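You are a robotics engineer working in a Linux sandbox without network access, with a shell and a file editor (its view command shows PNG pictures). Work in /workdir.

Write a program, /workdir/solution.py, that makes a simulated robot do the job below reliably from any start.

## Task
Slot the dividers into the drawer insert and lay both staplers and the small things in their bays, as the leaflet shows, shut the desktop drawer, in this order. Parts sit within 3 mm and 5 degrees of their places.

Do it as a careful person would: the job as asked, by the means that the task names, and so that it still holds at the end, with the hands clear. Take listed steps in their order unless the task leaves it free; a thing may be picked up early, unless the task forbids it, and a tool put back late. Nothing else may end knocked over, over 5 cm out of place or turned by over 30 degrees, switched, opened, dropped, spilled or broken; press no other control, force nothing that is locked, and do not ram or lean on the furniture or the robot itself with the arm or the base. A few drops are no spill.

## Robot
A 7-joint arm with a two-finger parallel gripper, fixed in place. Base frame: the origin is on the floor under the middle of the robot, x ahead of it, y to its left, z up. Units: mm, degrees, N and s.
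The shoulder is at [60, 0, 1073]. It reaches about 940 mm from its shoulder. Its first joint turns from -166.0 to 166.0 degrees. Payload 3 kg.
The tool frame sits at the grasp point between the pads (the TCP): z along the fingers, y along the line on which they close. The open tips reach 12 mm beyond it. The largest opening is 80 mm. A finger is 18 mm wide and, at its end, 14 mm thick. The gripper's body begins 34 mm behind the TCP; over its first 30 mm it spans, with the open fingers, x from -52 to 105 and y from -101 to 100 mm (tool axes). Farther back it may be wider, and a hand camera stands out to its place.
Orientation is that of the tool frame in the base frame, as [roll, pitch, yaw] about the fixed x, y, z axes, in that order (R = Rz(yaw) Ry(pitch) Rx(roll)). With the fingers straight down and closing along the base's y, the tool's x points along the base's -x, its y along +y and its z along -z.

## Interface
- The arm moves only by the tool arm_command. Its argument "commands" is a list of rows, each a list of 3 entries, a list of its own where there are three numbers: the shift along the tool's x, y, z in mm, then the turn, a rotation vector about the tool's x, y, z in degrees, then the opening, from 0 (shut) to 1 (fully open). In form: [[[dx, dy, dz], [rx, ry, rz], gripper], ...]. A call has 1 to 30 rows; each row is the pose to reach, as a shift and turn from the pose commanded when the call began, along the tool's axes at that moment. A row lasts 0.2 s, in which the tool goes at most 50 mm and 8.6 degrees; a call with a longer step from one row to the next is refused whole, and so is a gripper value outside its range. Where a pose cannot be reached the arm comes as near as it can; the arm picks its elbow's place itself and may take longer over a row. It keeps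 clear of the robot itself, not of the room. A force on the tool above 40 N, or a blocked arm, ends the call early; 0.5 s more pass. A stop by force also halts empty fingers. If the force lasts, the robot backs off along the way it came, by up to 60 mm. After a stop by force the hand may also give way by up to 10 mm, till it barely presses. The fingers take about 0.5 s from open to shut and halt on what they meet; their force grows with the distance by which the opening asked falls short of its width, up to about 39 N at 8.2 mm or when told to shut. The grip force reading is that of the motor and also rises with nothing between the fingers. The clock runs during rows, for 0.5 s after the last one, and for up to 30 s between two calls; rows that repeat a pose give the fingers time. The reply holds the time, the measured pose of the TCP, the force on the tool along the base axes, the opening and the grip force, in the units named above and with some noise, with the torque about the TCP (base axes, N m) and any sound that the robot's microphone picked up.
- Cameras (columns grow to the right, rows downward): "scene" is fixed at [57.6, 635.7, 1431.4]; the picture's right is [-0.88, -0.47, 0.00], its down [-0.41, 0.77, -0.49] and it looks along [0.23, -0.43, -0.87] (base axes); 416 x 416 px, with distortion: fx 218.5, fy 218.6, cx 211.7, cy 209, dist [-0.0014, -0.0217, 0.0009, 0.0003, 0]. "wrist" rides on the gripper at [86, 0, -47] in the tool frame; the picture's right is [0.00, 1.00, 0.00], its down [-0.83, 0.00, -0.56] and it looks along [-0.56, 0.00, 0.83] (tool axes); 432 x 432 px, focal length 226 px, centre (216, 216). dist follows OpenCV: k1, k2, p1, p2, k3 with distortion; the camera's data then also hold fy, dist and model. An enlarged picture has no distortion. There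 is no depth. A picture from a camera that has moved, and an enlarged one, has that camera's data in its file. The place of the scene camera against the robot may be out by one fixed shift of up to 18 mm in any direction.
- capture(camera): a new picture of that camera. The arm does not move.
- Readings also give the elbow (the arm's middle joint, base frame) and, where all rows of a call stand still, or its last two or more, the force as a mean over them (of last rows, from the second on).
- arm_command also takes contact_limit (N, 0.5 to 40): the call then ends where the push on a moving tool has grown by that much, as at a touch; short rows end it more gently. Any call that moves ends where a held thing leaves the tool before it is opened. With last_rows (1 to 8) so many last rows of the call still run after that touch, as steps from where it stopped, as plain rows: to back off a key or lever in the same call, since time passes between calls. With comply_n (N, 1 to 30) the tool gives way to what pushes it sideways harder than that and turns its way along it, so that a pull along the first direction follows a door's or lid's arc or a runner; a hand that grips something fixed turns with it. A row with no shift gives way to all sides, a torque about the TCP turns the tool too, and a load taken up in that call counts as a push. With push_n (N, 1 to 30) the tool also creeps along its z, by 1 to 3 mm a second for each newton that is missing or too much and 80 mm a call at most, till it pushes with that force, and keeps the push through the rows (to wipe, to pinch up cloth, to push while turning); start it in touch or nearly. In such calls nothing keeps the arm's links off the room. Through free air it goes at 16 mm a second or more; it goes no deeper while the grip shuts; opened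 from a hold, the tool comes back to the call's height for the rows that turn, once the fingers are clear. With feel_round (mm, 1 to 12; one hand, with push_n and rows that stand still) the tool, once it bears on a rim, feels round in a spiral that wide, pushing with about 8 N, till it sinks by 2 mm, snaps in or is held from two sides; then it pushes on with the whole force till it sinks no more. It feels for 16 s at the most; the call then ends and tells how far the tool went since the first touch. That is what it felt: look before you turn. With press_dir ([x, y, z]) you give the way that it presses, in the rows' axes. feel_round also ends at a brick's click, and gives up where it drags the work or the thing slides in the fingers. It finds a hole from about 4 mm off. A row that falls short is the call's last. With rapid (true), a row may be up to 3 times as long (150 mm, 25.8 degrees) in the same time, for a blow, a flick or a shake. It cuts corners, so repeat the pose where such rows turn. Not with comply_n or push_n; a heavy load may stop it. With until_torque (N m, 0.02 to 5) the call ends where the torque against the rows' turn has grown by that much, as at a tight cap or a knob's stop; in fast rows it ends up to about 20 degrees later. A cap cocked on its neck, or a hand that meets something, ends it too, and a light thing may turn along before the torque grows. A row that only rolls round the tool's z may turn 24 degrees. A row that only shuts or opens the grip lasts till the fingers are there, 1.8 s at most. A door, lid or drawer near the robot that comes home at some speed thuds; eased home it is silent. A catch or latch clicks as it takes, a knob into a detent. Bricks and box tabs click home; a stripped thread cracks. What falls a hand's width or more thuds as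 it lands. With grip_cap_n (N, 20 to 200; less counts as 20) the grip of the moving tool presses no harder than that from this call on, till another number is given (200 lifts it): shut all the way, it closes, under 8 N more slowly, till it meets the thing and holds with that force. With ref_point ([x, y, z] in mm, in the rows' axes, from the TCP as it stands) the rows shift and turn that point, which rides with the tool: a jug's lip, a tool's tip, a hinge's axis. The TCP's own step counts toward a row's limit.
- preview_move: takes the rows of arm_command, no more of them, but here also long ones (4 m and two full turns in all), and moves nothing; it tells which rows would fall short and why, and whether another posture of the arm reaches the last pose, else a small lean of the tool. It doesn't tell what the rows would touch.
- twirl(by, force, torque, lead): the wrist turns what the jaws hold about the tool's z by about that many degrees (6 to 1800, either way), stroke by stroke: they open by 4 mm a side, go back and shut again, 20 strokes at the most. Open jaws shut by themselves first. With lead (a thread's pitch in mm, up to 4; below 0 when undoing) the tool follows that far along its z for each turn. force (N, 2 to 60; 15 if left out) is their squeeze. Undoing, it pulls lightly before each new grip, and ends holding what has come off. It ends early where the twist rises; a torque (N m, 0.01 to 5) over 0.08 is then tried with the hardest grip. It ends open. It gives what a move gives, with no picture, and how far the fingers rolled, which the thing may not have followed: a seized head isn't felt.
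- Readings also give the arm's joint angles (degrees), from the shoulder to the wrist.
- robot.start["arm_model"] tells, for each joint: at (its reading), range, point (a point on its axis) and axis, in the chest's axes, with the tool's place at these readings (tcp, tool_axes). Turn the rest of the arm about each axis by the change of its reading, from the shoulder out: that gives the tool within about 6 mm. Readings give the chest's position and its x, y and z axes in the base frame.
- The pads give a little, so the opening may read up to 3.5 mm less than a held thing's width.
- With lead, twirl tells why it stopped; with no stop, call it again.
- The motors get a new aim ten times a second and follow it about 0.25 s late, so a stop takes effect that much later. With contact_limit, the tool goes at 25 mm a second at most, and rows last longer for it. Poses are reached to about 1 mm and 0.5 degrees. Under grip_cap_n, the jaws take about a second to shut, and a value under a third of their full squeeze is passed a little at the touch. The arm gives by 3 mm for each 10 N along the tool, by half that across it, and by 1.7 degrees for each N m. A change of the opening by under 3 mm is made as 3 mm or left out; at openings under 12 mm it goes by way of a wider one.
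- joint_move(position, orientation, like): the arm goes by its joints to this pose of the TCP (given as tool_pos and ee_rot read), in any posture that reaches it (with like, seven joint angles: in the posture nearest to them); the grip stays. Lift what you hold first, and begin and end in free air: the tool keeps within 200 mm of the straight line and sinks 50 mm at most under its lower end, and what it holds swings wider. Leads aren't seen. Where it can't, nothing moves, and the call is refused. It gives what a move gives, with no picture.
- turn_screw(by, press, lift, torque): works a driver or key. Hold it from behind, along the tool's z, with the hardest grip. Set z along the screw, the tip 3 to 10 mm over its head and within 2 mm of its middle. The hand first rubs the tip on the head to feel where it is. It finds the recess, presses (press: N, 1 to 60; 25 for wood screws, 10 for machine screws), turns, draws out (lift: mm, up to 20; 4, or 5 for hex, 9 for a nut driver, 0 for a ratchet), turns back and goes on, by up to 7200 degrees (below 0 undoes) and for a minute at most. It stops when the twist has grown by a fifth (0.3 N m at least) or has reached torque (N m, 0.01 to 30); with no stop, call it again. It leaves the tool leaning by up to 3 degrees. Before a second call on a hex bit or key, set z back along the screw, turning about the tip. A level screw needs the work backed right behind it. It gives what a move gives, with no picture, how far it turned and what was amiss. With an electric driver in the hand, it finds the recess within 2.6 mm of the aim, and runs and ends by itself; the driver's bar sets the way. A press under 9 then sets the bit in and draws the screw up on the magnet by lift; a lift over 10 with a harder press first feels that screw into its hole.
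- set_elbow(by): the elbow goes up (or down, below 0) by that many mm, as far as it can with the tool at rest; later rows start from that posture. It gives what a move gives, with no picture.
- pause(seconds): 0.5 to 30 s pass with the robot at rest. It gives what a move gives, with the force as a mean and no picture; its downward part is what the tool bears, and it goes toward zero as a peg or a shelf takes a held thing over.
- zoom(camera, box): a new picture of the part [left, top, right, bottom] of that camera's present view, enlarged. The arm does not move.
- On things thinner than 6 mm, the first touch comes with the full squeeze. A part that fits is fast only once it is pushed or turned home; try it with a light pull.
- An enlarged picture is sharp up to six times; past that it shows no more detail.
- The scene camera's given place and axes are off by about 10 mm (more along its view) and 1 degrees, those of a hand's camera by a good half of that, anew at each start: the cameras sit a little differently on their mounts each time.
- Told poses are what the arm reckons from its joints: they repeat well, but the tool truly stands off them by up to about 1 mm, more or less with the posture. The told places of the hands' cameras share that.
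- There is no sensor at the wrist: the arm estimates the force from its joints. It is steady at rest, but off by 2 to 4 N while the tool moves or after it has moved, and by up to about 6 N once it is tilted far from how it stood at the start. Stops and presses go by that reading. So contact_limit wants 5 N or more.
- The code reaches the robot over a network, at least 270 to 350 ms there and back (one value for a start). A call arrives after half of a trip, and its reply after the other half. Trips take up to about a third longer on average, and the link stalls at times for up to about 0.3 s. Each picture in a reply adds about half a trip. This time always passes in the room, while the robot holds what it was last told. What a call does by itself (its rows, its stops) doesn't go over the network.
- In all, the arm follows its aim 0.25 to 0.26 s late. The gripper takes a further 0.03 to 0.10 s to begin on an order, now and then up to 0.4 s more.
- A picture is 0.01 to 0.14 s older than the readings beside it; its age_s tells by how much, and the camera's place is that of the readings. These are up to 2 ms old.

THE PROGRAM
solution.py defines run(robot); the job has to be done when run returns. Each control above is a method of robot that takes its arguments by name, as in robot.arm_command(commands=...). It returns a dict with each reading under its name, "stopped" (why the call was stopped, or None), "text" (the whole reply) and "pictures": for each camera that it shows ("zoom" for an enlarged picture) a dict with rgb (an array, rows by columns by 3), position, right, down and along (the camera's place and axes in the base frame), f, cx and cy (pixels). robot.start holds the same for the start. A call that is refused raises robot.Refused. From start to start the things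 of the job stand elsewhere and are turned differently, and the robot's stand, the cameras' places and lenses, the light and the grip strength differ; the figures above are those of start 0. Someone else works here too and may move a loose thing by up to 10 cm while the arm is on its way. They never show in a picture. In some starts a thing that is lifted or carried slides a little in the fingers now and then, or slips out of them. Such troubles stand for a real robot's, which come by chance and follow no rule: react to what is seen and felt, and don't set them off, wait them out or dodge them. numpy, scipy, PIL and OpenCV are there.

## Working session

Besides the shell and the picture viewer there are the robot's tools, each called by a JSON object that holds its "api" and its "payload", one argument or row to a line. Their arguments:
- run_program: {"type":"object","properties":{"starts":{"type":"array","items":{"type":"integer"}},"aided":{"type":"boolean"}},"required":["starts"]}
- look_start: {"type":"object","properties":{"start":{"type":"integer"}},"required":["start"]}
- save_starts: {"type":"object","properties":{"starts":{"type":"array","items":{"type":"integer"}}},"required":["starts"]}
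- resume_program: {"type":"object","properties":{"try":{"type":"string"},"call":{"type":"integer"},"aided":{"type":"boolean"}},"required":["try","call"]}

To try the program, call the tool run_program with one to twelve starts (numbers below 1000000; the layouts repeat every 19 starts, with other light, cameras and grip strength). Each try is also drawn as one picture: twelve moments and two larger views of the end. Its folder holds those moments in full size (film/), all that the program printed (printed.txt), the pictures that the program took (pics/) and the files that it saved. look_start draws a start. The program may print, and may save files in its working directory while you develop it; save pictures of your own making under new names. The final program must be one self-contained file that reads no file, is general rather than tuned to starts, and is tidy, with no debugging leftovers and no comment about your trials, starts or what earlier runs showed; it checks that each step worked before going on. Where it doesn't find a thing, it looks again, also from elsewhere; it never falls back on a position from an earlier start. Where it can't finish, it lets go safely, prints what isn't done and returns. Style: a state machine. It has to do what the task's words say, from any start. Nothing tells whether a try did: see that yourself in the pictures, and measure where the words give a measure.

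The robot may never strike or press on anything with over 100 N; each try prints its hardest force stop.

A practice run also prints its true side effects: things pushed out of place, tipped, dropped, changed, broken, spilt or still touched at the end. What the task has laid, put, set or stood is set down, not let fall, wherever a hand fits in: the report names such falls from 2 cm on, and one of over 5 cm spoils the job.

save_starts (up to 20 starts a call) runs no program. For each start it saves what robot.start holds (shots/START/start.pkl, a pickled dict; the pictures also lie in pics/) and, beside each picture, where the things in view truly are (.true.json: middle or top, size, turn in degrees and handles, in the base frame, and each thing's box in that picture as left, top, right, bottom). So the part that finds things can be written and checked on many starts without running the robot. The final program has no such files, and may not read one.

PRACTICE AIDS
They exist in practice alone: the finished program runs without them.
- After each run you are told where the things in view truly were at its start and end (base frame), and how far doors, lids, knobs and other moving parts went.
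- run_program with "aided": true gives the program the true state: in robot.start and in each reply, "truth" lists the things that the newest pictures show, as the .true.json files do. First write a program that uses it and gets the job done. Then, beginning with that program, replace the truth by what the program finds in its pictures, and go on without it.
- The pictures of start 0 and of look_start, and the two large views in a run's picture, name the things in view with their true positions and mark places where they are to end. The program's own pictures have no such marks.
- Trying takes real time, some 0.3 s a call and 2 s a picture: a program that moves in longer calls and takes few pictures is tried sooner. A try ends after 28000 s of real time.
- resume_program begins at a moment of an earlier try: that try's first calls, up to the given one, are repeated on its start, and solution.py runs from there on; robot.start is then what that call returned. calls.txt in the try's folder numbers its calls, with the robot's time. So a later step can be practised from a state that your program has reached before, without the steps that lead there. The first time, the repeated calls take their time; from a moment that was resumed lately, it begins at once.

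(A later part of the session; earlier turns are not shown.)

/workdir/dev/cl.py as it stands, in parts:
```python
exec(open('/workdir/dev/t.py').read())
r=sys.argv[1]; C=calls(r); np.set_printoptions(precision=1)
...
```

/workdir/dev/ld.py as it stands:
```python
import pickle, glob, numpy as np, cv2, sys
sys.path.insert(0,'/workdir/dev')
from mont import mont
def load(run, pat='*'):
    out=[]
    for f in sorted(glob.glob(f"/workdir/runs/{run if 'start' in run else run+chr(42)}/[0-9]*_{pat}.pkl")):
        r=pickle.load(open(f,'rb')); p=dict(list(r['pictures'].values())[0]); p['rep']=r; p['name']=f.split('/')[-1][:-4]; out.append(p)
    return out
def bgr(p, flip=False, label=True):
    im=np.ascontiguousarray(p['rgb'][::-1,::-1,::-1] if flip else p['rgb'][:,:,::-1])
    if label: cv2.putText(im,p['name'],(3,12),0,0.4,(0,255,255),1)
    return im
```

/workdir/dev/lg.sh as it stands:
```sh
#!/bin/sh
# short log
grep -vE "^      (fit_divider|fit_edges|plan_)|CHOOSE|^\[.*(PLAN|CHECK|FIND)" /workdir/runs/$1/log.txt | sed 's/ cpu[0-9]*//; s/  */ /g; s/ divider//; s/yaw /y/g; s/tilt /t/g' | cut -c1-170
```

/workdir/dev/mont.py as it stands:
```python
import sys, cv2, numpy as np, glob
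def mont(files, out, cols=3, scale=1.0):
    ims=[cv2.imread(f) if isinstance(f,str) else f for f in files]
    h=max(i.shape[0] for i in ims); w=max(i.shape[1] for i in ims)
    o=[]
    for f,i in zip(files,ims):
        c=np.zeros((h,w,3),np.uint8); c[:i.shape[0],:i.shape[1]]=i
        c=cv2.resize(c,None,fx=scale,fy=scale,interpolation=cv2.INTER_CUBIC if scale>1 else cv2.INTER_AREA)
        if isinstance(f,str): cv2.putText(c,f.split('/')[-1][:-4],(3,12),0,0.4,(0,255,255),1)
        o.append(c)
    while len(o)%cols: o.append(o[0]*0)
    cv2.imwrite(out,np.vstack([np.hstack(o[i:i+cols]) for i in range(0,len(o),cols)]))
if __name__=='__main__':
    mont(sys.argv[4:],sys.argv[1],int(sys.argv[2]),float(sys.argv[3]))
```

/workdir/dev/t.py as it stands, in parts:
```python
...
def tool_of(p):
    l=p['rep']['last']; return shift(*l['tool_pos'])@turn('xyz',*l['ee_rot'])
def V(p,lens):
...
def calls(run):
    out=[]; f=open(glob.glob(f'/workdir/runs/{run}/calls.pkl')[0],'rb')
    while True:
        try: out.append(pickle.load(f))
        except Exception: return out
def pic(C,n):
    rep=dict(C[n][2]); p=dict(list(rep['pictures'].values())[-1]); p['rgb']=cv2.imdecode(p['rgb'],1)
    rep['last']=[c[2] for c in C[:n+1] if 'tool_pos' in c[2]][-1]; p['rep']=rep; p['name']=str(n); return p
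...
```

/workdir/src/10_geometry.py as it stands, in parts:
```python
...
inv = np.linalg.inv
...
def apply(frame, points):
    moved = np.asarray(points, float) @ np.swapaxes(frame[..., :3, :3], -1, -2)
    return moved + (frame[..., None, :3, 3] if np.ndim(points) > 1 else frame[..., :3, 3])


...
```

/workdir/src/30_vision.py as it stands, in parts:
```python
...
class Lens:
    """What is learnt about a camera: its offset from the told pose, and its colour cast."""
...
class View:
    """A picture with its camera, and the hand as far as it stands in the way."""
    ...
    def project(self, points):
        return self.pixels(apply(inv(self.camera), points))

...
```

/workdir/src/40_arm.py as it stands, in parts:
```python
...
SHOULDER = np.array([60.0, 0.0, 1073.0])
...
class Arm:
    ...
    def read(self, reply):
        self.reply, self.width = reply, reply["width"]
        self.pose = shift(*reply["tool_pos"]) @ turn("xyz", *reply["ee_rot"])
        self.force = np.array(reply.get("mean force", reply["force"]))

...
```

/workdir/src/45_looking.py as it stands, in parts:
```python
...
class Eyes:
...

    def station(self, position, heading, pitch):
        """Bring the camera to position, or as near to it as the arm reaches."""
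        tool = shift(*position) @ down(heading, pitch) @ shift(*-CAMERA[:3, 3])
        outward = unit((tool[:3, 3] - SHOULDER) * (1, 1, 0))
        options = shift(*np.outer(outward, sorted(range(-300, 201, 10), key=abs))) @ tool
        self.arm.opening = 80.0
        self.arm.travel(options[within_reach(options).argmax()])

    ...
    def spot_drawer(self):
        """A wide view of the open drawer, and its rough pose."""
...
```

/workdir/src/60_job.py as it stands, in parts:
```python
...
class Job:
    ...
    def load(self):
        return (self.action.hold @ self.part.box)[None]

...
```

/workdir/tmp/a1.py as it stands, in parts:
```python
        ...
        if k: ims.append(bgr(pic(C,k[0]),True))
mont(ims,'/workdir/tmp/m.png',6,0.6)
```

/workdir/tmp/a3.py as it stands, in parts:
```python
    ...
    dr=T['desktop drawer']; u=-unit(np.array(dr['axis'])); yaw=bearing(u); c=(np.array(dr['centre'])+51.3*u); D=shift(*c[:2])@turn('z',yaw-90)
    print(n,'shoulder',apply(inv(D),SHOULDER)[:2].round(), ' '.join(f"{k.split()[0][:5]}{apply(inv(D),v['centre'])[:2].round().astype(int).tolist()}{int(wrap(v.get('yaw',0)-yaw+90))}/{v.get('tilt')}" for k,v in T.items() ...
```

View /workdir/runs/019_start19/film.png

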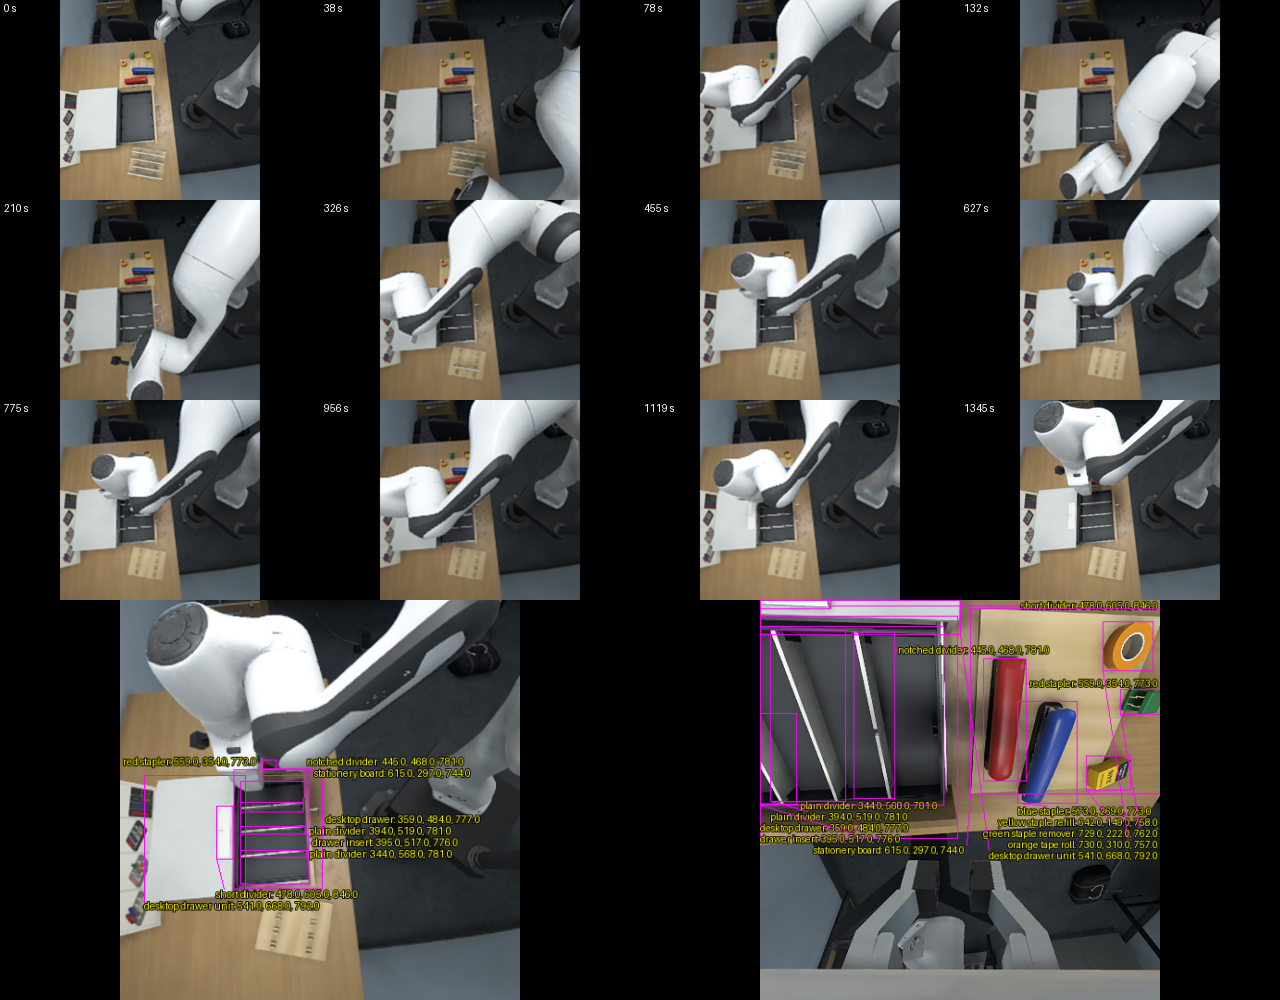

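```bash
cd /workdir && ls shots/0 shots/0/pics && cat > tmp/a.py <<'E'
exec(open('/workdir/dev/t.py').read())
import json
ims=[]
for s in range(19):
    st=pickle.load(open(f'shots/{s}/start.pkl','rb')); p=st['pictures']['scene']
    v=View(p,Lens()); T,sc=spot_drawer(v)
    im=np.ascontiguousarray((255*(v.rgb[:,:,::-1]/255)**0.7).astype(np.uint8))
    for x in (-600,600):
        q=v.project(apply(T,[(x,y,740) for y in (-200,400)])).astype(int); cv2.line(im,tuple(q[0]),tuple(q[1]),(0,0,255),1)
    cv2.putText(im,str(s),(5,20),0,0.7,(0,255,255),2); ims.append(im)
    print(s,'cam',apply(inv(T),p['position']).round(),'shoulder',apply(inv(T),SHOULDER).round(),'tool',apply(inv(T),st['tool_pos']).round())
mont(ims,'tmp/m.png',5,0.9)
E
python3 tmp/a.py
```

```text
shots/0:
pics
start.pkl

shots/0/pics:
000_scene.json
000_scene.png
000_scene.true.json
000_wrist.json
000_wrist.png
000_wrist.true.json
0 cam [-321. -168. 1431.] shoulder [ 138. -608. 1073.] tool [ 335. -242. 1042.]
1 cam [-212.   16. 1430.] shoulder [ 114. -555. 1073.] tool [ 340. -236. 1020.]
2 cam [ 637. -254. 1278.] shoulder [   4. -582. 1073.] tool [  43. -207. 1016.]
3 cam [-245. -125. 1430.] shoulder [ -14. -593. 1073.] tool [ 150. -240. 1044.]
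4 cam [-213. -240. 1432.] shoulder [ 125. -612. 1073.] tool [ 157. -105. 1098.]
5 cam [-222. -201. 1430.] shoulder [ 126. -557. 1073.] tool [-209. -281. 1008.]
6 cam [-364.  -46. 1272.] shoulder [ -68. -633. 1073.] tool [ 158. -319. 1032.]
7 cam [-367.   62. 1431.] shoulder [ -31. -509. 1073.] tool [-110.  -78. 1100.]
8 cam [-298.  -99. 1271.] shoulder [  31. -668. 1073.] tool [ 343. -320. 1044.]
9 cam [-153.  -88. 1430.] shoulder [  72. -552. 1073.] tool [ 372. -269. 1038.]
10 cam [  -6.   27. 1427.] shoulder [ 107. -565. 1073.] tool [ 121. -125. 1056.]
11 cam [-205.   43. 1430.] shoulder [  12. -645. 1073.] tool [-358. -274. 1056.]
12 cam [-273.  -27. 1430.] shoulder [  52. -599. 1073.] tool [-206. -289. 1012.]
13 cam [ 454. -780. 1447.] shoulder [   0. -575. 1073.] tool [-264. -130. 1099.]
14 cam [-242.  -81. 1432.] shoulder [  84. -665. 1073.] tool [ 204. -178. 1034.]
15 cam [ 436. -956. 1438.] shoulder [ 106. -607. 1073.] tool [ 305. -259. 1060.]
16 cam [-177.  151. 1429.] shoulder [  43. -537. 1073.] tool [-298. -192. 1038.]
17 cam [-318.  -93. 1431.] shoulder [  22. -653. 1073.] tool [-243. -387. 1037.]
18 cam [-191.  -87. 1271.] shoulder [  41. -560. 1073.] tool [  93. -166. 1048.]
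```

View /workdir/tmp/m.png

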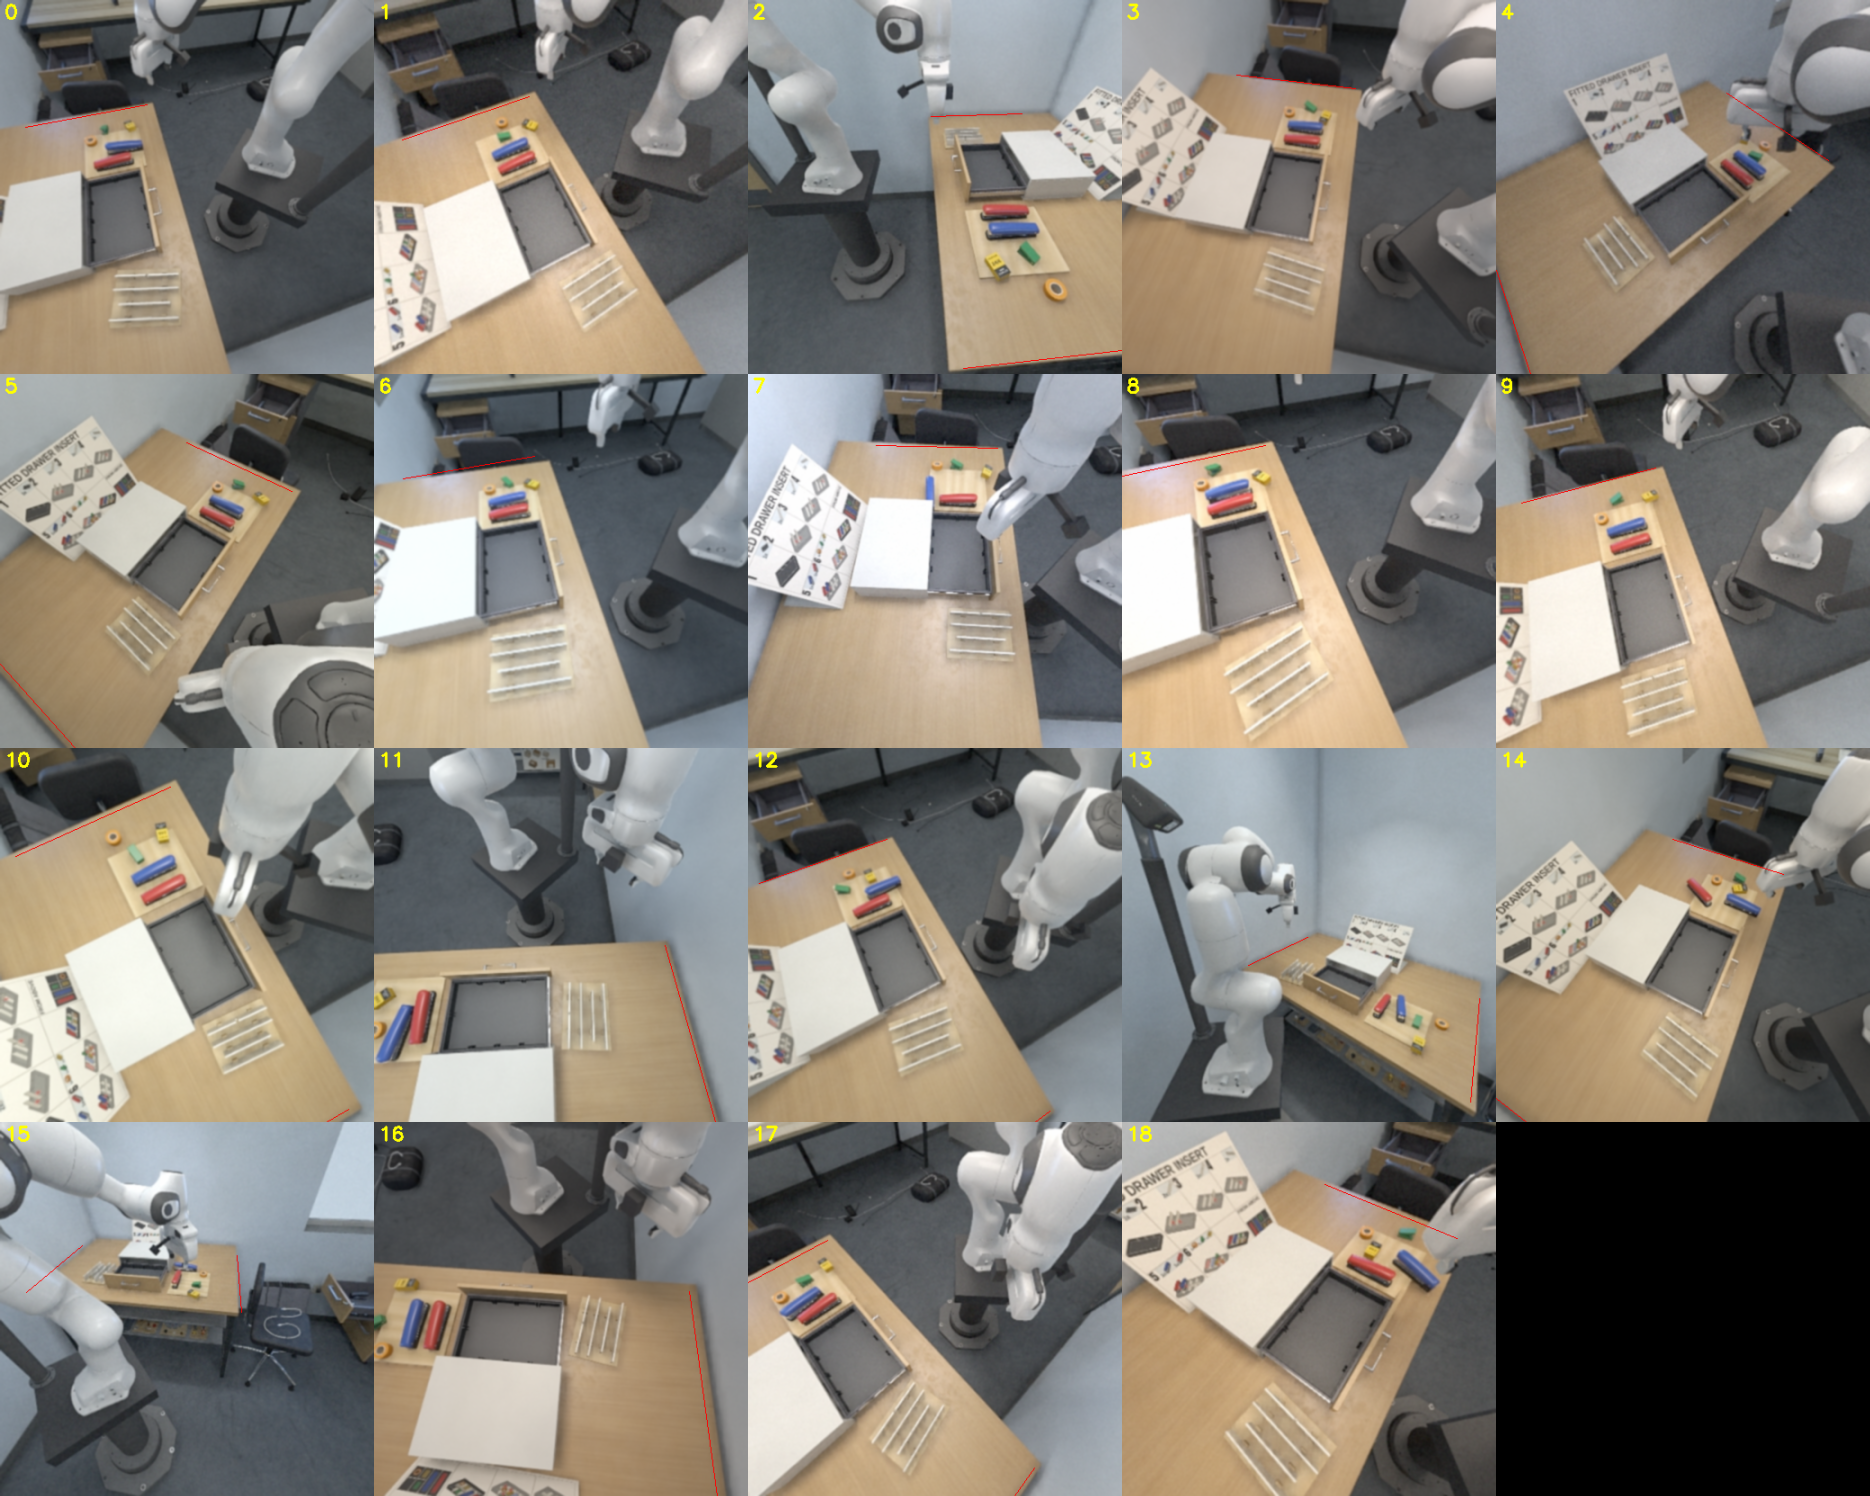

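```bash
cd /workdir && cat > tmp/a.py <<'E'
exec(open('/workdir/dev/t.py').read())
ims=[]
for r,ns in (('019_start19',None),('019_start25',None),('019_start26',None),('019_start21',None)):
    C=calls(r); 
    z=[n for n,c in enumerate(C) if c[0]=='zoom' and 3<pic(C,n)['rep']['last']['width']<5]
    print(r,z)
    for n in (z[0],z[2],z[min(6,len(z)-1)] if r.endswith('19') else z[3],z[-1]): ims.append(bgr(pic(C,n),False))
C=calls('019_start19')
for n in (407,409,411,413): ims.append(bgr(pic(C,n),False))
mont(ims,'tmp/m.png',4,0.7)
E
python3 tmp/a.py
```

```text
019_start19 [39, 79, 120, 136, 152, 187, 226, 241, 256, 291, 306, 321, 356, 371, 386]
019_start25 [39, 79, 119, 158, 173, 188, 224, 239, 254, 290, 305, 320, 356, 371, 386, 422, 437, 452, 488, 503, 518, 552, 558, 564, 588, 603, 642]
019_start26 [39, 79, 119, 158, 173, 188, 218, 233, 248, 280, 286, 292, 318, 333, 348]
019_start21 [88, 128, 168, 226, 241, 256]
```

View /workdir/tmp/m.png

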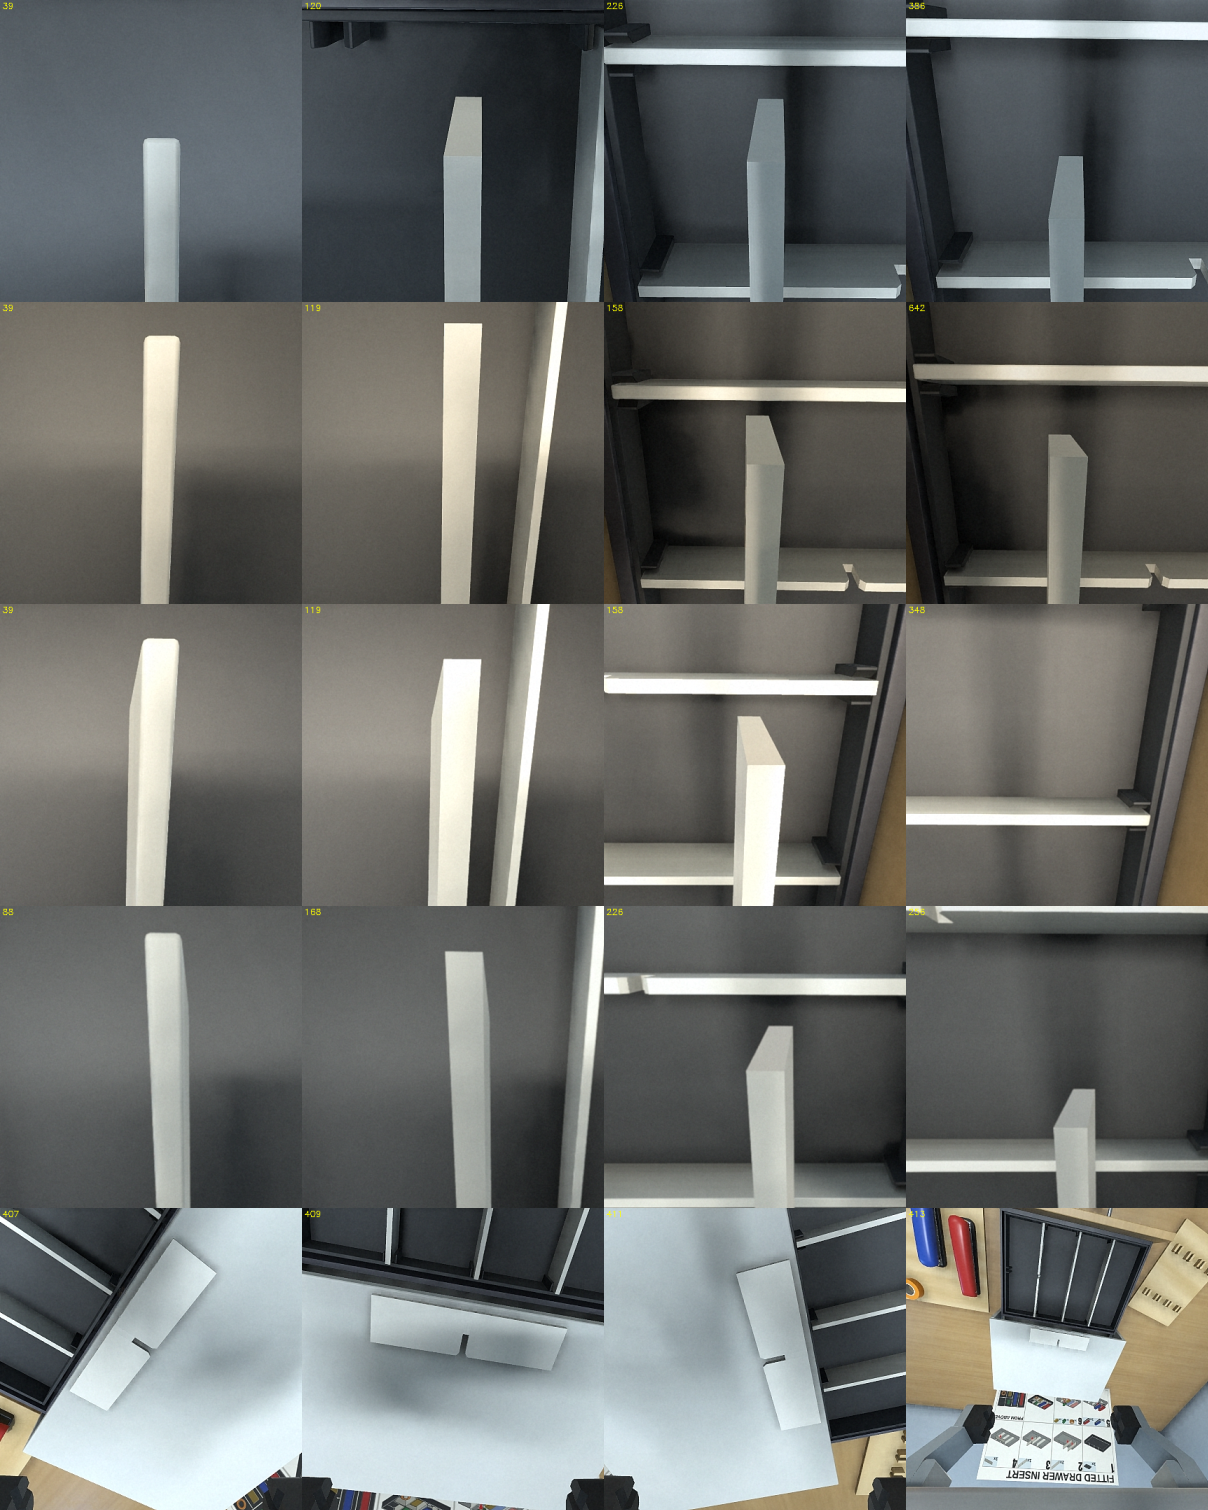

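```bash
cd /workdir && dev/lg.sh 019_start25 | grep -nE "seen|RECOVER short" | sed -n 1,60p | grep -B1 "seen.* 8[456][0-9]\.\?[0-9]* \?\]" | cut -c1-150 | head -40; dev/lg.sh 019_start26 | grep -B2 "seen.* 8[456][0-9]\.\?[0-9]* \?\]" | cut -c1-150 | head; cat dev/ld.py
```

```text
64:[196 t375] RECOVER short
66: seen [ 11.5 139.3 861.4] y89.9 t0.7 | TRUE [ 1.1 138.5 862. ] y90.1 t0 [844.0, 880.0] misfit [172.6 179.8]
--
90:[262 t506] RECOVER short
92: seen [ -9.9 139.3 862.2] y89.5 t0.3 | TRUE [-10.2 139.9 862. ] y90.1 t0 [844.0, 880.0] misfit [181. 179.3]
--
116:[328 t637] RECOVER short
118: seen [ 18.3 139. 861.5] y90.0 t0.2 | TRUE [ 0.4 139.2 862. ] y90.1 t0 [844.0, 880.0] misfit [169.1 179.7]
--
142:[394 t770] RECOVER short
144: seen [ -5. 139.6 861.8] y89.7 t0.4 | TRUE [-19.4 139.1 862. ] y90.1 t0 [844.0, 880.0] misfit [178.5 179.4]
--
168:[460 t902] RECOVER short
170: seen [ 15.1 139.6 862.2] y90.2 t0.5 | TRUE [-15.9 139.8 862. ] y90.1 t0 [844.0, 880.0] misfit [170.6 179.8]
--
194:[526 t1034] RECOVER short
196: seen [ 17.1 139.3 861.6] y89.9 t0.1 | TRUE [-33.6 139.1 862. ] y90.1 t0 [844.0, 880.0] misfit [169.3 179.5]
--
220:[564 t1120] RECOVER short
222: seen [ 0.2 138.9 862.1] y-90.3 t0.3 | TRUE [ 50.6 138.6 862. ] y-89.9 t0 [844.0, 880.0] misfit [175.6 0.8]
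232:[596 t1183] RECOVER short
240: seen [135.5 1.3 809.9] y-89.7 t25.7 | TRUE [135.8 1.6 810. ] y-89.9 t26 [763.0, 857.0] misfit [71.6 25.7]
[192 t384] RECOVER short
 insert [-1. -2. 0.] y0.0 t0.0 | TRUE [ -0.9 -2.1 776. ] y-0.1 t0 [759.0, 793.0]
 seen [ 17.8 139.3 862.6] y-90.2 t0.4 | TRUE [ -0.8 139.4 862. ] y-90.1 t0 [844.0, 880.0] misfit [171.4 0.4]
--
[256 t514] RECOVER short
 insert [-1.6 -1.7 0. ] y0.0 t0.0 | TRUE [ -1.6 -1.3 776. ] y-0.1 t0 [759.0, 793.0]
 seen [ 17.1 139.5 862.1] y-90.1 t0.0 | TRUE [-23.4 139.4 862. ] y-90.1 t0 [844.0, 880.0] misfit [171.1 0.2]
--
[292 t594] RECOVER short
 insert [-2. -1.4 0. ] y0.0 t0.0 | TRUE [ -1.6 -1.3 776. ] y-0.1 t0 [759.0, 793.0]
import pickle, glob, numpy as np, cv2, sys
sys.path.insert(0,'/workdir/dev')
from mont import mont
def load(run, pat='*'):
    out=[]
    for f in sorted(glob.glob(f"/workdir/runs/{run if 'start' in run else run+chr(42)}/[0-9]*_{pat}.pkl")):
        r=pickle.load(open(f,'rb')); p=dict(list(r['pictures'].values())[0]); p['rep']=r; p['name']=f.split('/')[-1][:-4]; out.append(p)
    return out
def bgr(p, flip=False, label=True):
    im=np.ascontiguousarray(p['rgb'][::-1,::-1,::-1] if flip else p['rgb'][:,:,::-1])
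    if label: cv2.putText(im,p['name'],(3,12),0,0.4,(0,255,255),1)
    return im
```

```bash
cd /workdir && dev/lg.sh 019_start21 | grep -v "^ hold" | cut -c1-150 | head -150
```

```text
[0 t0] SURVEY 
 insert [-0. 0. 0.] y0.0 t0.0 | TRUE [ -0.8 -0. 776. ] y0.2 t0 [759.0, 793.0]
 mount [4.6 4. 4.3] [-0. 0.8 0.2] gains [104.6 103.5 108.3] unit [-0.2 -1.1 0. ] y0.0 t0.0
 seen [-333.6 -51.2 766.1] y-0.4 t0.1 | TRUE [-333.5 -51.5 766. ] y0.2 t0 [748.0, 784.0] misfit [267. 0.4]
 carry final True tcp in part [-0. -4.2 10.1] depth 20.0 open 20.0 w 4.0 lean 10 -> 10 spin 109 -> -46 drop 0
[26 t44] TAKE first plain
 >> 33 stopped in row 6: the held thing left the tool; the commanded pose is now the measured one
TAKE (first plain): it left the fingers
[33 t63] RECOVER first plain
 insert [-0.2 -0.1 0. ] y-0.0 t0.0 | TRUE [ -0.8 -0. 776. ] y0.2 t0 [759.0, 793.0]
 seen [-333.5 -50.8 766.3] y179.3 t0.1 | TRUE [-333.5 -50.5 766. ] y-0.8 t0 [748.0, 784.0] misfit [266.6 0.7]
 carry final True tcp in part [-0. -4.2 10.1] depth 20.0 open 20.0 w 4.0 lean 10 -> 10 spin 108 -> -46 drop 0
[51 t98] TAKE first plain
 >> 57 stopped in row 6: the held thing left the tool; the commanded pose is now the measured one
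TAKE (first plain): it left the fingers
[57 t112] RECOVER first plain
 insert [-0.2 0.2 0. ] y-0.0 t0.0 | TRUE [ -0.8 -0. 776. ] y0.2 t0 [759.0, 793.0]
 seen [-332.6 -50.9 766.3] y178.8 t0.2 | TRUE [-332.5 -50.5 766. ] y-0.8 t0 [748.0, 784.0] misfit [265.8 1.2]
 carry final True tcp in part [-0. -4.2 10.1] depth 20.0 open 20.0 w 4.0 lean 10 -> 10 spin 108 -> -46 drop 0
[75 t146] TAKE first plain
[81 t160] SQUARE first plain
[84 t171] SLOT first plain
 fit_held_end 0.6000000000000298 (0.0s)
 let go at [-71.4 1. 780.9] F [ 0.6 -0.5 5.1] w 4.1
 insert [ 0.2 -0.2 0. ] y-0.3 t0.0 | TRUE [ 0.2 -0. 776. ] y0.2 t0 [759.0, 793.0]
 seen [-71.6 0.8 781.4] y-0.4 t0.1 | TRUE [-71.8 0.7 781. ] y-179.8 t0 [763.0, 799.0] misfit [0.7 0.1]
 seen [-260.6 -52. 766.1] y-0.9 t0.0 | TRUE [-260.5 -52.2 766. ] y-0.8 t0 [748.0, 784.0] misfit [264.3 0.5]
 carry final True tcp in part [-0. -4.2 10.1] depth 20.0 open 20.0 w 4.0 lean 10 -> 10 spin 114 -> -40 drop 0
[115 t225] TAKE second plain
[121 t240] SQUARE second plain
[124 t251] SLOT second plain
 fit_held_end 0.7000000000000295 (0.0s)
 let go at [ -1.8 0. 780.7] F [ 0.8 -0.5 4.8] w 4.1
 insert [ 0.7 -1.1 0. ] y-0.4 t0.0 | TRUE [ 0.3 -1. 776. ] y0.2 t0 [759.0, 793.0]
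 seen [ -1.4 -0.6 781.4] y-0.5 t0.0 | TRUE [ -1.7 -1. 781. ] y179.2 t0 [763.0, 799.0] misfit [0.6 0.2]
 seen [-224.2 -52.4 766.3] y-1.0 t0.0 | TRUE [-224.5 -52. 766. ] y-0.8 t0 [748.0, 784.0] misfit [299.6 0.6]
 carry final True tcp in part [-0. -4.2 10.1] depth 20.0 open 20.0 w 4.0 lean 10 -> 10 spin 117 -> -33 drop 0
[155 t304] TAKE notched
[161 t318] SQUARE notched
[164 t329] SLOT notched
 fit_held_end 1.0000000000000284 (0.0s)
 let go at [ 70.1 0.7 781.2] F [-1.2 -0.6 5. ] w 4.1
 insert [ 0.8 -1. 0. ] y-0.3 t0.0 | TRUE [ 0.3 -1. 776. ] y0.2 t0 [759.0, 793.0]
 seen [ 70.9 -1. 781.7] y-0.4 t0.0 | TRUE [ 70.3 -0.7 781. ] y-179.8 t0 [763.0, 799.0] misfit [0.8 0.1]
 seen [-296. -50.2 766.4] y-1.0 t0.0 | TRUE [-296.5 -50.3 766. ] y-0.8 t0 [748.0, 784.0] misfit [371.9 89.4]
 carry final True tcp in part [-0. -0. 20.] depth 10.0 open 20.0 w 4.0 lean 0 -> 0 spin 111 -> 57 drop 12
[195 t382] TAKE short
 >> 201 stopped in row 6: the held thing left the tool; the commanded pose is now the measured one
TAKE (short): it left the fingers
[201 t399] RECOVER short
 insert [ 0.9 -1.1 0. ] y-0.4 t0.0 | TRUE [ 0.3 -1. 776. ] y0.2 t0 [759.0, 793.0]
 seen [-296.6 -51.1 766.6] y-0.8 t0.1 | TRUE [-296.5 -51.3 766. ] y-0.8 t0 [748.0, 784.0] misfit [372.6 89.5]
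 carry final True tcp in part [-0. -0. 20.] depth 10.0 open 20.0 w 4.0 lean 0 -> 0 spin 111 -> 57 drop 12
[213 t423] TAKE short
[220 t444] SQUARE short
[223 t454] SLOT short
 fit_held_end 3.2999999999999563 (0.0s)
SLOT (short): the divider did not go down its slots
[234 t470] RECOVER short
[235 t473] SQUARE short
[238 t481] SLOT short
 fit_held_end 7.599999999999941 (0.0s)
SLOT (short): the divider did not go down its slots
[249 t498] RECOVER short
[250 t500] SQUARE short
[253 t508] SLOT short
 fit_held_end 8.399999999999938 (0.0s)
 >> 258 stopped in row 4: the held thing left the tool; the commanded pose is now the measured one
SLOT (short): it left the fingers
[258 t516] RECOVER short
 insert [ 0.8 -1.1 0. ] y-0.3 t0.0 | TRUE [ 0.3 -1. 776. ] y0.2 t0 [759.0, 793.0]
 seen [ 72.4 -2.2 801. ] y-90.1 t13.9 | TRUE [ 72.3 -1.7 800. ] y-89.8 t14 [765.0, 834.0] misfit [20. 14.]
 carry final True tcp in part [ -0. -14. 20.] depth 10.0 open 20.0 w 4.0 lean 14 -> 0 spin 57 -> 56 drop 12
[268 t534] TAKE short
[274 t552] SQUARE short
[278 t562] SLOT short
 fit_held_end -0.3000000000000309 (0.0s)
 let go at [ 71.5 0.3 793.1] F [ 0.8 -0.7 2.3] w 3.0
 insert [ 1.4 -1.4 0. ] y-0.2 t0.0 | TRUE [ 1.3 -1. 776. ] y0.2 t0 [759.0, 793.0]
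 seen [ 73.1 -1.5 782.2] y-90.5 t0.1 | TRUE [ 72.3 -1.7 781. ] y-90.8 t0 [763.0, 799.0] misfit [1.2 0.3]
 fit_thing yellow staple refill support 0.63 share 0.89 free t4 level ratio 0.977 (0.1s)
 fit_thing green staple remover support 0.91 share 0.90 free t1 level ratio 0.991 (0.0s)
 fit_thing orange tape roll support 1.00 share 0.90 free t0 level ratio 0.996 (0.1s)
 fit_thing orange tape roll support 1.00 share 0.93 free t0 level ratio 0.993 (0.1s)
 fit_thing blue stapler support 0.75 share 0.96 free t16 level ratio 0.987 (0.1s)
 fit_thing red stapler support 0.75 share 0.95 free t2 level ratio 1.000 (0.1s)
 seen [235.1 -1.1 773.5] y180.0 t0.0 | TRUE [234.3 -1. 773. ] y-179.8 t0 [748.0, 799.0] misfit [342.5 0.2]
 carry final True tcp in part [-0. -1. 11.4] depth 25.0 open 50.0 w 34.0 lean 5 -> 5 spin -17 -> -50 drop 0
[347 t688] TAKE red stapler
[354 t703] LAY red stapler
 let go at [-108.5 0.7 795.8] F [ 0.4 -1. 3.3] w 32.7
 insert [ 1.1 -1.5 0. ] y-0.2 t0.0 | TRUE [ 1.3 -1. 776. ] y0.2 t0 [759.0, 793.0]
 fit_thing red stapler support 0.76 share 0.97 free t2 level ratio 0.983 (0.1s)
 seen [-107.1 -1.7 788.5] y-179.9 t0.0 | TRUE [-107.7 -1.5 788. ] y-179.8 t0 [763.0, 814.0] misfit [0.7 0.3]
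 fit_thing blue stapler support 0.73 share 0.96 free t15 level ratio 0.993 (0.1s)
 seen [307.1 -0.9 773.5] y-180.0 t0.0 | TRUE [306.3 -0.7 773. ] y-179.8 t0 [748.0, 799.0] misfit [343.3 0.2]
 carry final True tcp in part [ 0. 12.9 12.9] depth 25.0 open 50.0 w 34.0 lean 5 -> 5 spin -11 -> -43 drop 0
[376 t748] TAKE blue stapler
[383 t762] LAY blue stapler
 let go at [-36.7 0.1 788.4] F [1.4 0.5 3.1] w 33.2
 insert [ 1.6 -1.3 0. ] y-0.2 t0.0 | TRUE [ 1.3 -1. 776. ] y0.2 t0 [759.0, 793.0]
 fit_thing blue stapler support 0.75 share 0.98 free t4 level ratio 0.945 (0.1s)
 seen [-35.5 -2. 791.9] y179.8 t3.7 | TRUE [-35.7 -1.2 788. ] y-179.8 t0 [763.0, 814.0] misfit [3.5 3.7]
 carry final True tcp in part [-0. -0. 23.6] depth 13.0 open 51.1 w 34.0 lean 2 -> 0 spin 137 -> 137 drop 0
[399 t795] TAKE blue stapler
TAKE (blue stapler): the fingers closed to 0.0 mm instead of 34 mm
[404 t810] RECOVER blue stapler
 insert [ 1.7 -1.5 0. ] y-0.2 t0.0 | TRUE [ 1.3 -1. 776. ] y0.2 t0 [759.0, 793.0]
 fit_thing blue stapler support 0.76 share 0.95 free t4 level ratio 0.937 (0.1s)
 seen [-35.5 -3.7 792.3] y179.5 t3.3 | TRUE [-35.7 -3.2 788. ] y-179.8 t0 [763.0, 814.0] misfit [4.4 3.4]
 carry final True tcp in part [-0. -0. 23.6] depth 13.0 open 50.0 w 34.0 lean 3 -> 0 spin -43 -> -43 drop 0
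[416 t834] TAKE blue stapler
TAKE (blue stapler): the fingers closed to 0.0 mm instead of 34 mm
[420 t845] RECOVER blue stapler
 insert [ 1.6 -1.4 0. ] y-0.2 t0.0 | TRUE [ 1.3 -1. 776. ] y0.2 t0 [759.0, 793.0]
 fit_thing blue stapler support 0.74 share 0.95 free t6 level ratio 0.956 (0.1s)
 seen [-35.8 -5.9 792.1] y177.6 t5.1 | TRUE [-35.7 -5.2 788. ] y178.2 t0 [763.0, 814.0] misfit [5.9 5.5]
 carry final True tcp in part [-0. -0. 23.6] depth 13.0 open 51.1 w 34.0 lean 1 -> 0 spin -45 -> -43 drop 0
[431 t863] TAKE blue stapler
TAKE (blue stapler): the fingers closed to 0.0 mm instead of 34 mm
[435 t873] RECOVER blue stapler
 insert [ 1.5 -1.6 0. ] y-0.2 t0.0 | TRUE [ 1.3 -1. 776. ] y0.2 t0 [759.0, 793.0]
 fit_thing blue stapler support 0.77 share 0.97 free t4 level ratio 0.965 (0.1s)
 seen [-32.5 -7.6 792.3] y178.9 t8.1 | TRUE [-34.7 -7.2 788. ] y178.2 t0 [763.0, 814.0] misfit [7.8 8.1]
 carry final True tcp in part [-0. -0. 23.6] depth 13.0 open 51.1 w 34.0 lean 3 -> 0 spin 136 -> 137 drop 0
[446 t891] TAKE blue stapler
TAKE (blue stapler): the fingers closed to 0.0 mm instead of 34 mm
[451 t907] RECOVER blue stapler
 insert [ 1.5 -1.5 0. ] y-0.2 t0.0 | TRUE [ 1.3 -1. 776. ] y0.2 t0 [759.0, 793.0]
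 fit_thing blue stapler support 0.46 share 0.97 free t4 level ratio 0.943 (0.1s)
 seen [-35.5 -8.2 791.5] y-1.7 t9.0 | TRUE [-35.7 -9.2 788. ] y-179.8 t0 [763.0, 814.0] misfit [ 7.5 178.6]
 carry final True tcp in part [-0. -0. 23.6] depth 13.0 open 50.0 w 34.0 lean 9 -> 0 spin -44 -> 137 drop 0
[463 t930] TAKE blue stapler
TAKE (blue stapler): the fingers closed to 0.0 mm instead of 34 mm
[467 t940] RECOVER blue stapler
 insert [ 1.5 -1.4 0. ] y-0.2 t0.0 | TRUE [ 1.3 -2. 776. ] y0.2 t0 [759.0, 793.0]
 fit_thing blue stapler support 0.49 share 0.96 free t4 level ratio 0.947 (0.1s)
 seen [-36.2 -8.1 792.6] y-1.7 t9.7 | TRUE [-37.7 -9.2 788. ] y179.2 t0 [763.0, 814.0] misfit [ 7.9 178.6]
 carry final True tcp in part [-0. -4.1 23.1] depth 13.0 open 50.0 w 34.0 lean 1 -> 10 spin 136 -> -43 drop 2
[478 t959] TAKE blue stapler
TAKE (blue stapler): the fingers closed to 0.0 mm instead of 34 mm
[483 t974] RECOVER blue stapler
 insert [ 1.3 -1.5 0. ] y-0.2 t0.0 | TRUE [ 1.3 -2. 776. ] y0.2 t0 [759.0, 793.0]
 fit_thing blue stapler support 0.54 share 0.95 free t5 level ratio 0.943 (0.1s)
 seen [-36.1 -8.6 792.5] y-2.4 t9.8 | TRUE [-36.7 -10.2 788. ] y179.2 t0 [763.0, 814.0] misfit [ 8.3 177.9]
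 carry final True tcp in part [-0. -4.1 23.1] depth 13.0 open 50.0 w 34.0 lean 1 -> 10 spin 135 -> -43 drop 2
[495 t998] TAKE blue stapler
TAKE (blue stapler): the fingers closed to 0.0 mm instead of 34 mm
[500 t1013] RECOVER blue stapler
 insert [ 1.8 -1.5 0. ] y-0.2 t0.0 | TRUE [ 1.3 -2. 776. ] y0.2 t0 [759.0, 793.0]
```

```bash
cd /workdir && cat > tmp/a.py <<'E'
exec(open('/workdir/dev/t.py').read())
ims=[]
def zooms(C,n): return [k for k in range(n,len(C)) if C[k][0]=='zoom'][2:5]
for r,n in (('019_start19',394),('019_start19',264),('019_start25',196),('019_start26',192),('015_start6',46),('017_start7',40)):
    C=calls(r); ks=zooms(C,n) if r[:3]=='019' else [n-4,n-2,n]
    for k in ks[:2]:
        p=pic(C,k); ims.append(bgr(p)); rgb=cv2.GaussianBlur(p['rgb'].astype(np.float32),(0,0),1.5)
        w=(rgb[...,0]-rgb[...,2])/(rgb[...,0]+rgb[...,2]+20); m=np.median(w[rgb.min(-1)>150])
        ims.append(cv2.applyColorMap(np.clip(128+(w-m)*3000,0,255).astype(np.uint8),cv2.COLORMAP_JET))
        g=np.log(cv2.GaussianBlur(p['rgb'].astype(np.float32).mean(-1),(0,0),0.8)+10)
        e=abs(g-cv2.GaussianBlur(g,(0,0),2.0))
        ims.append(cv2.cvtColor(np.clip(e*255/0.03,0,255).astype(np.uint8),cv2.COLOR_GRAY2BGR))
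mont(ims,'tmp/m.png',6,0.65)
E
python3 tmp/a.py
```

```text
(no output)
```

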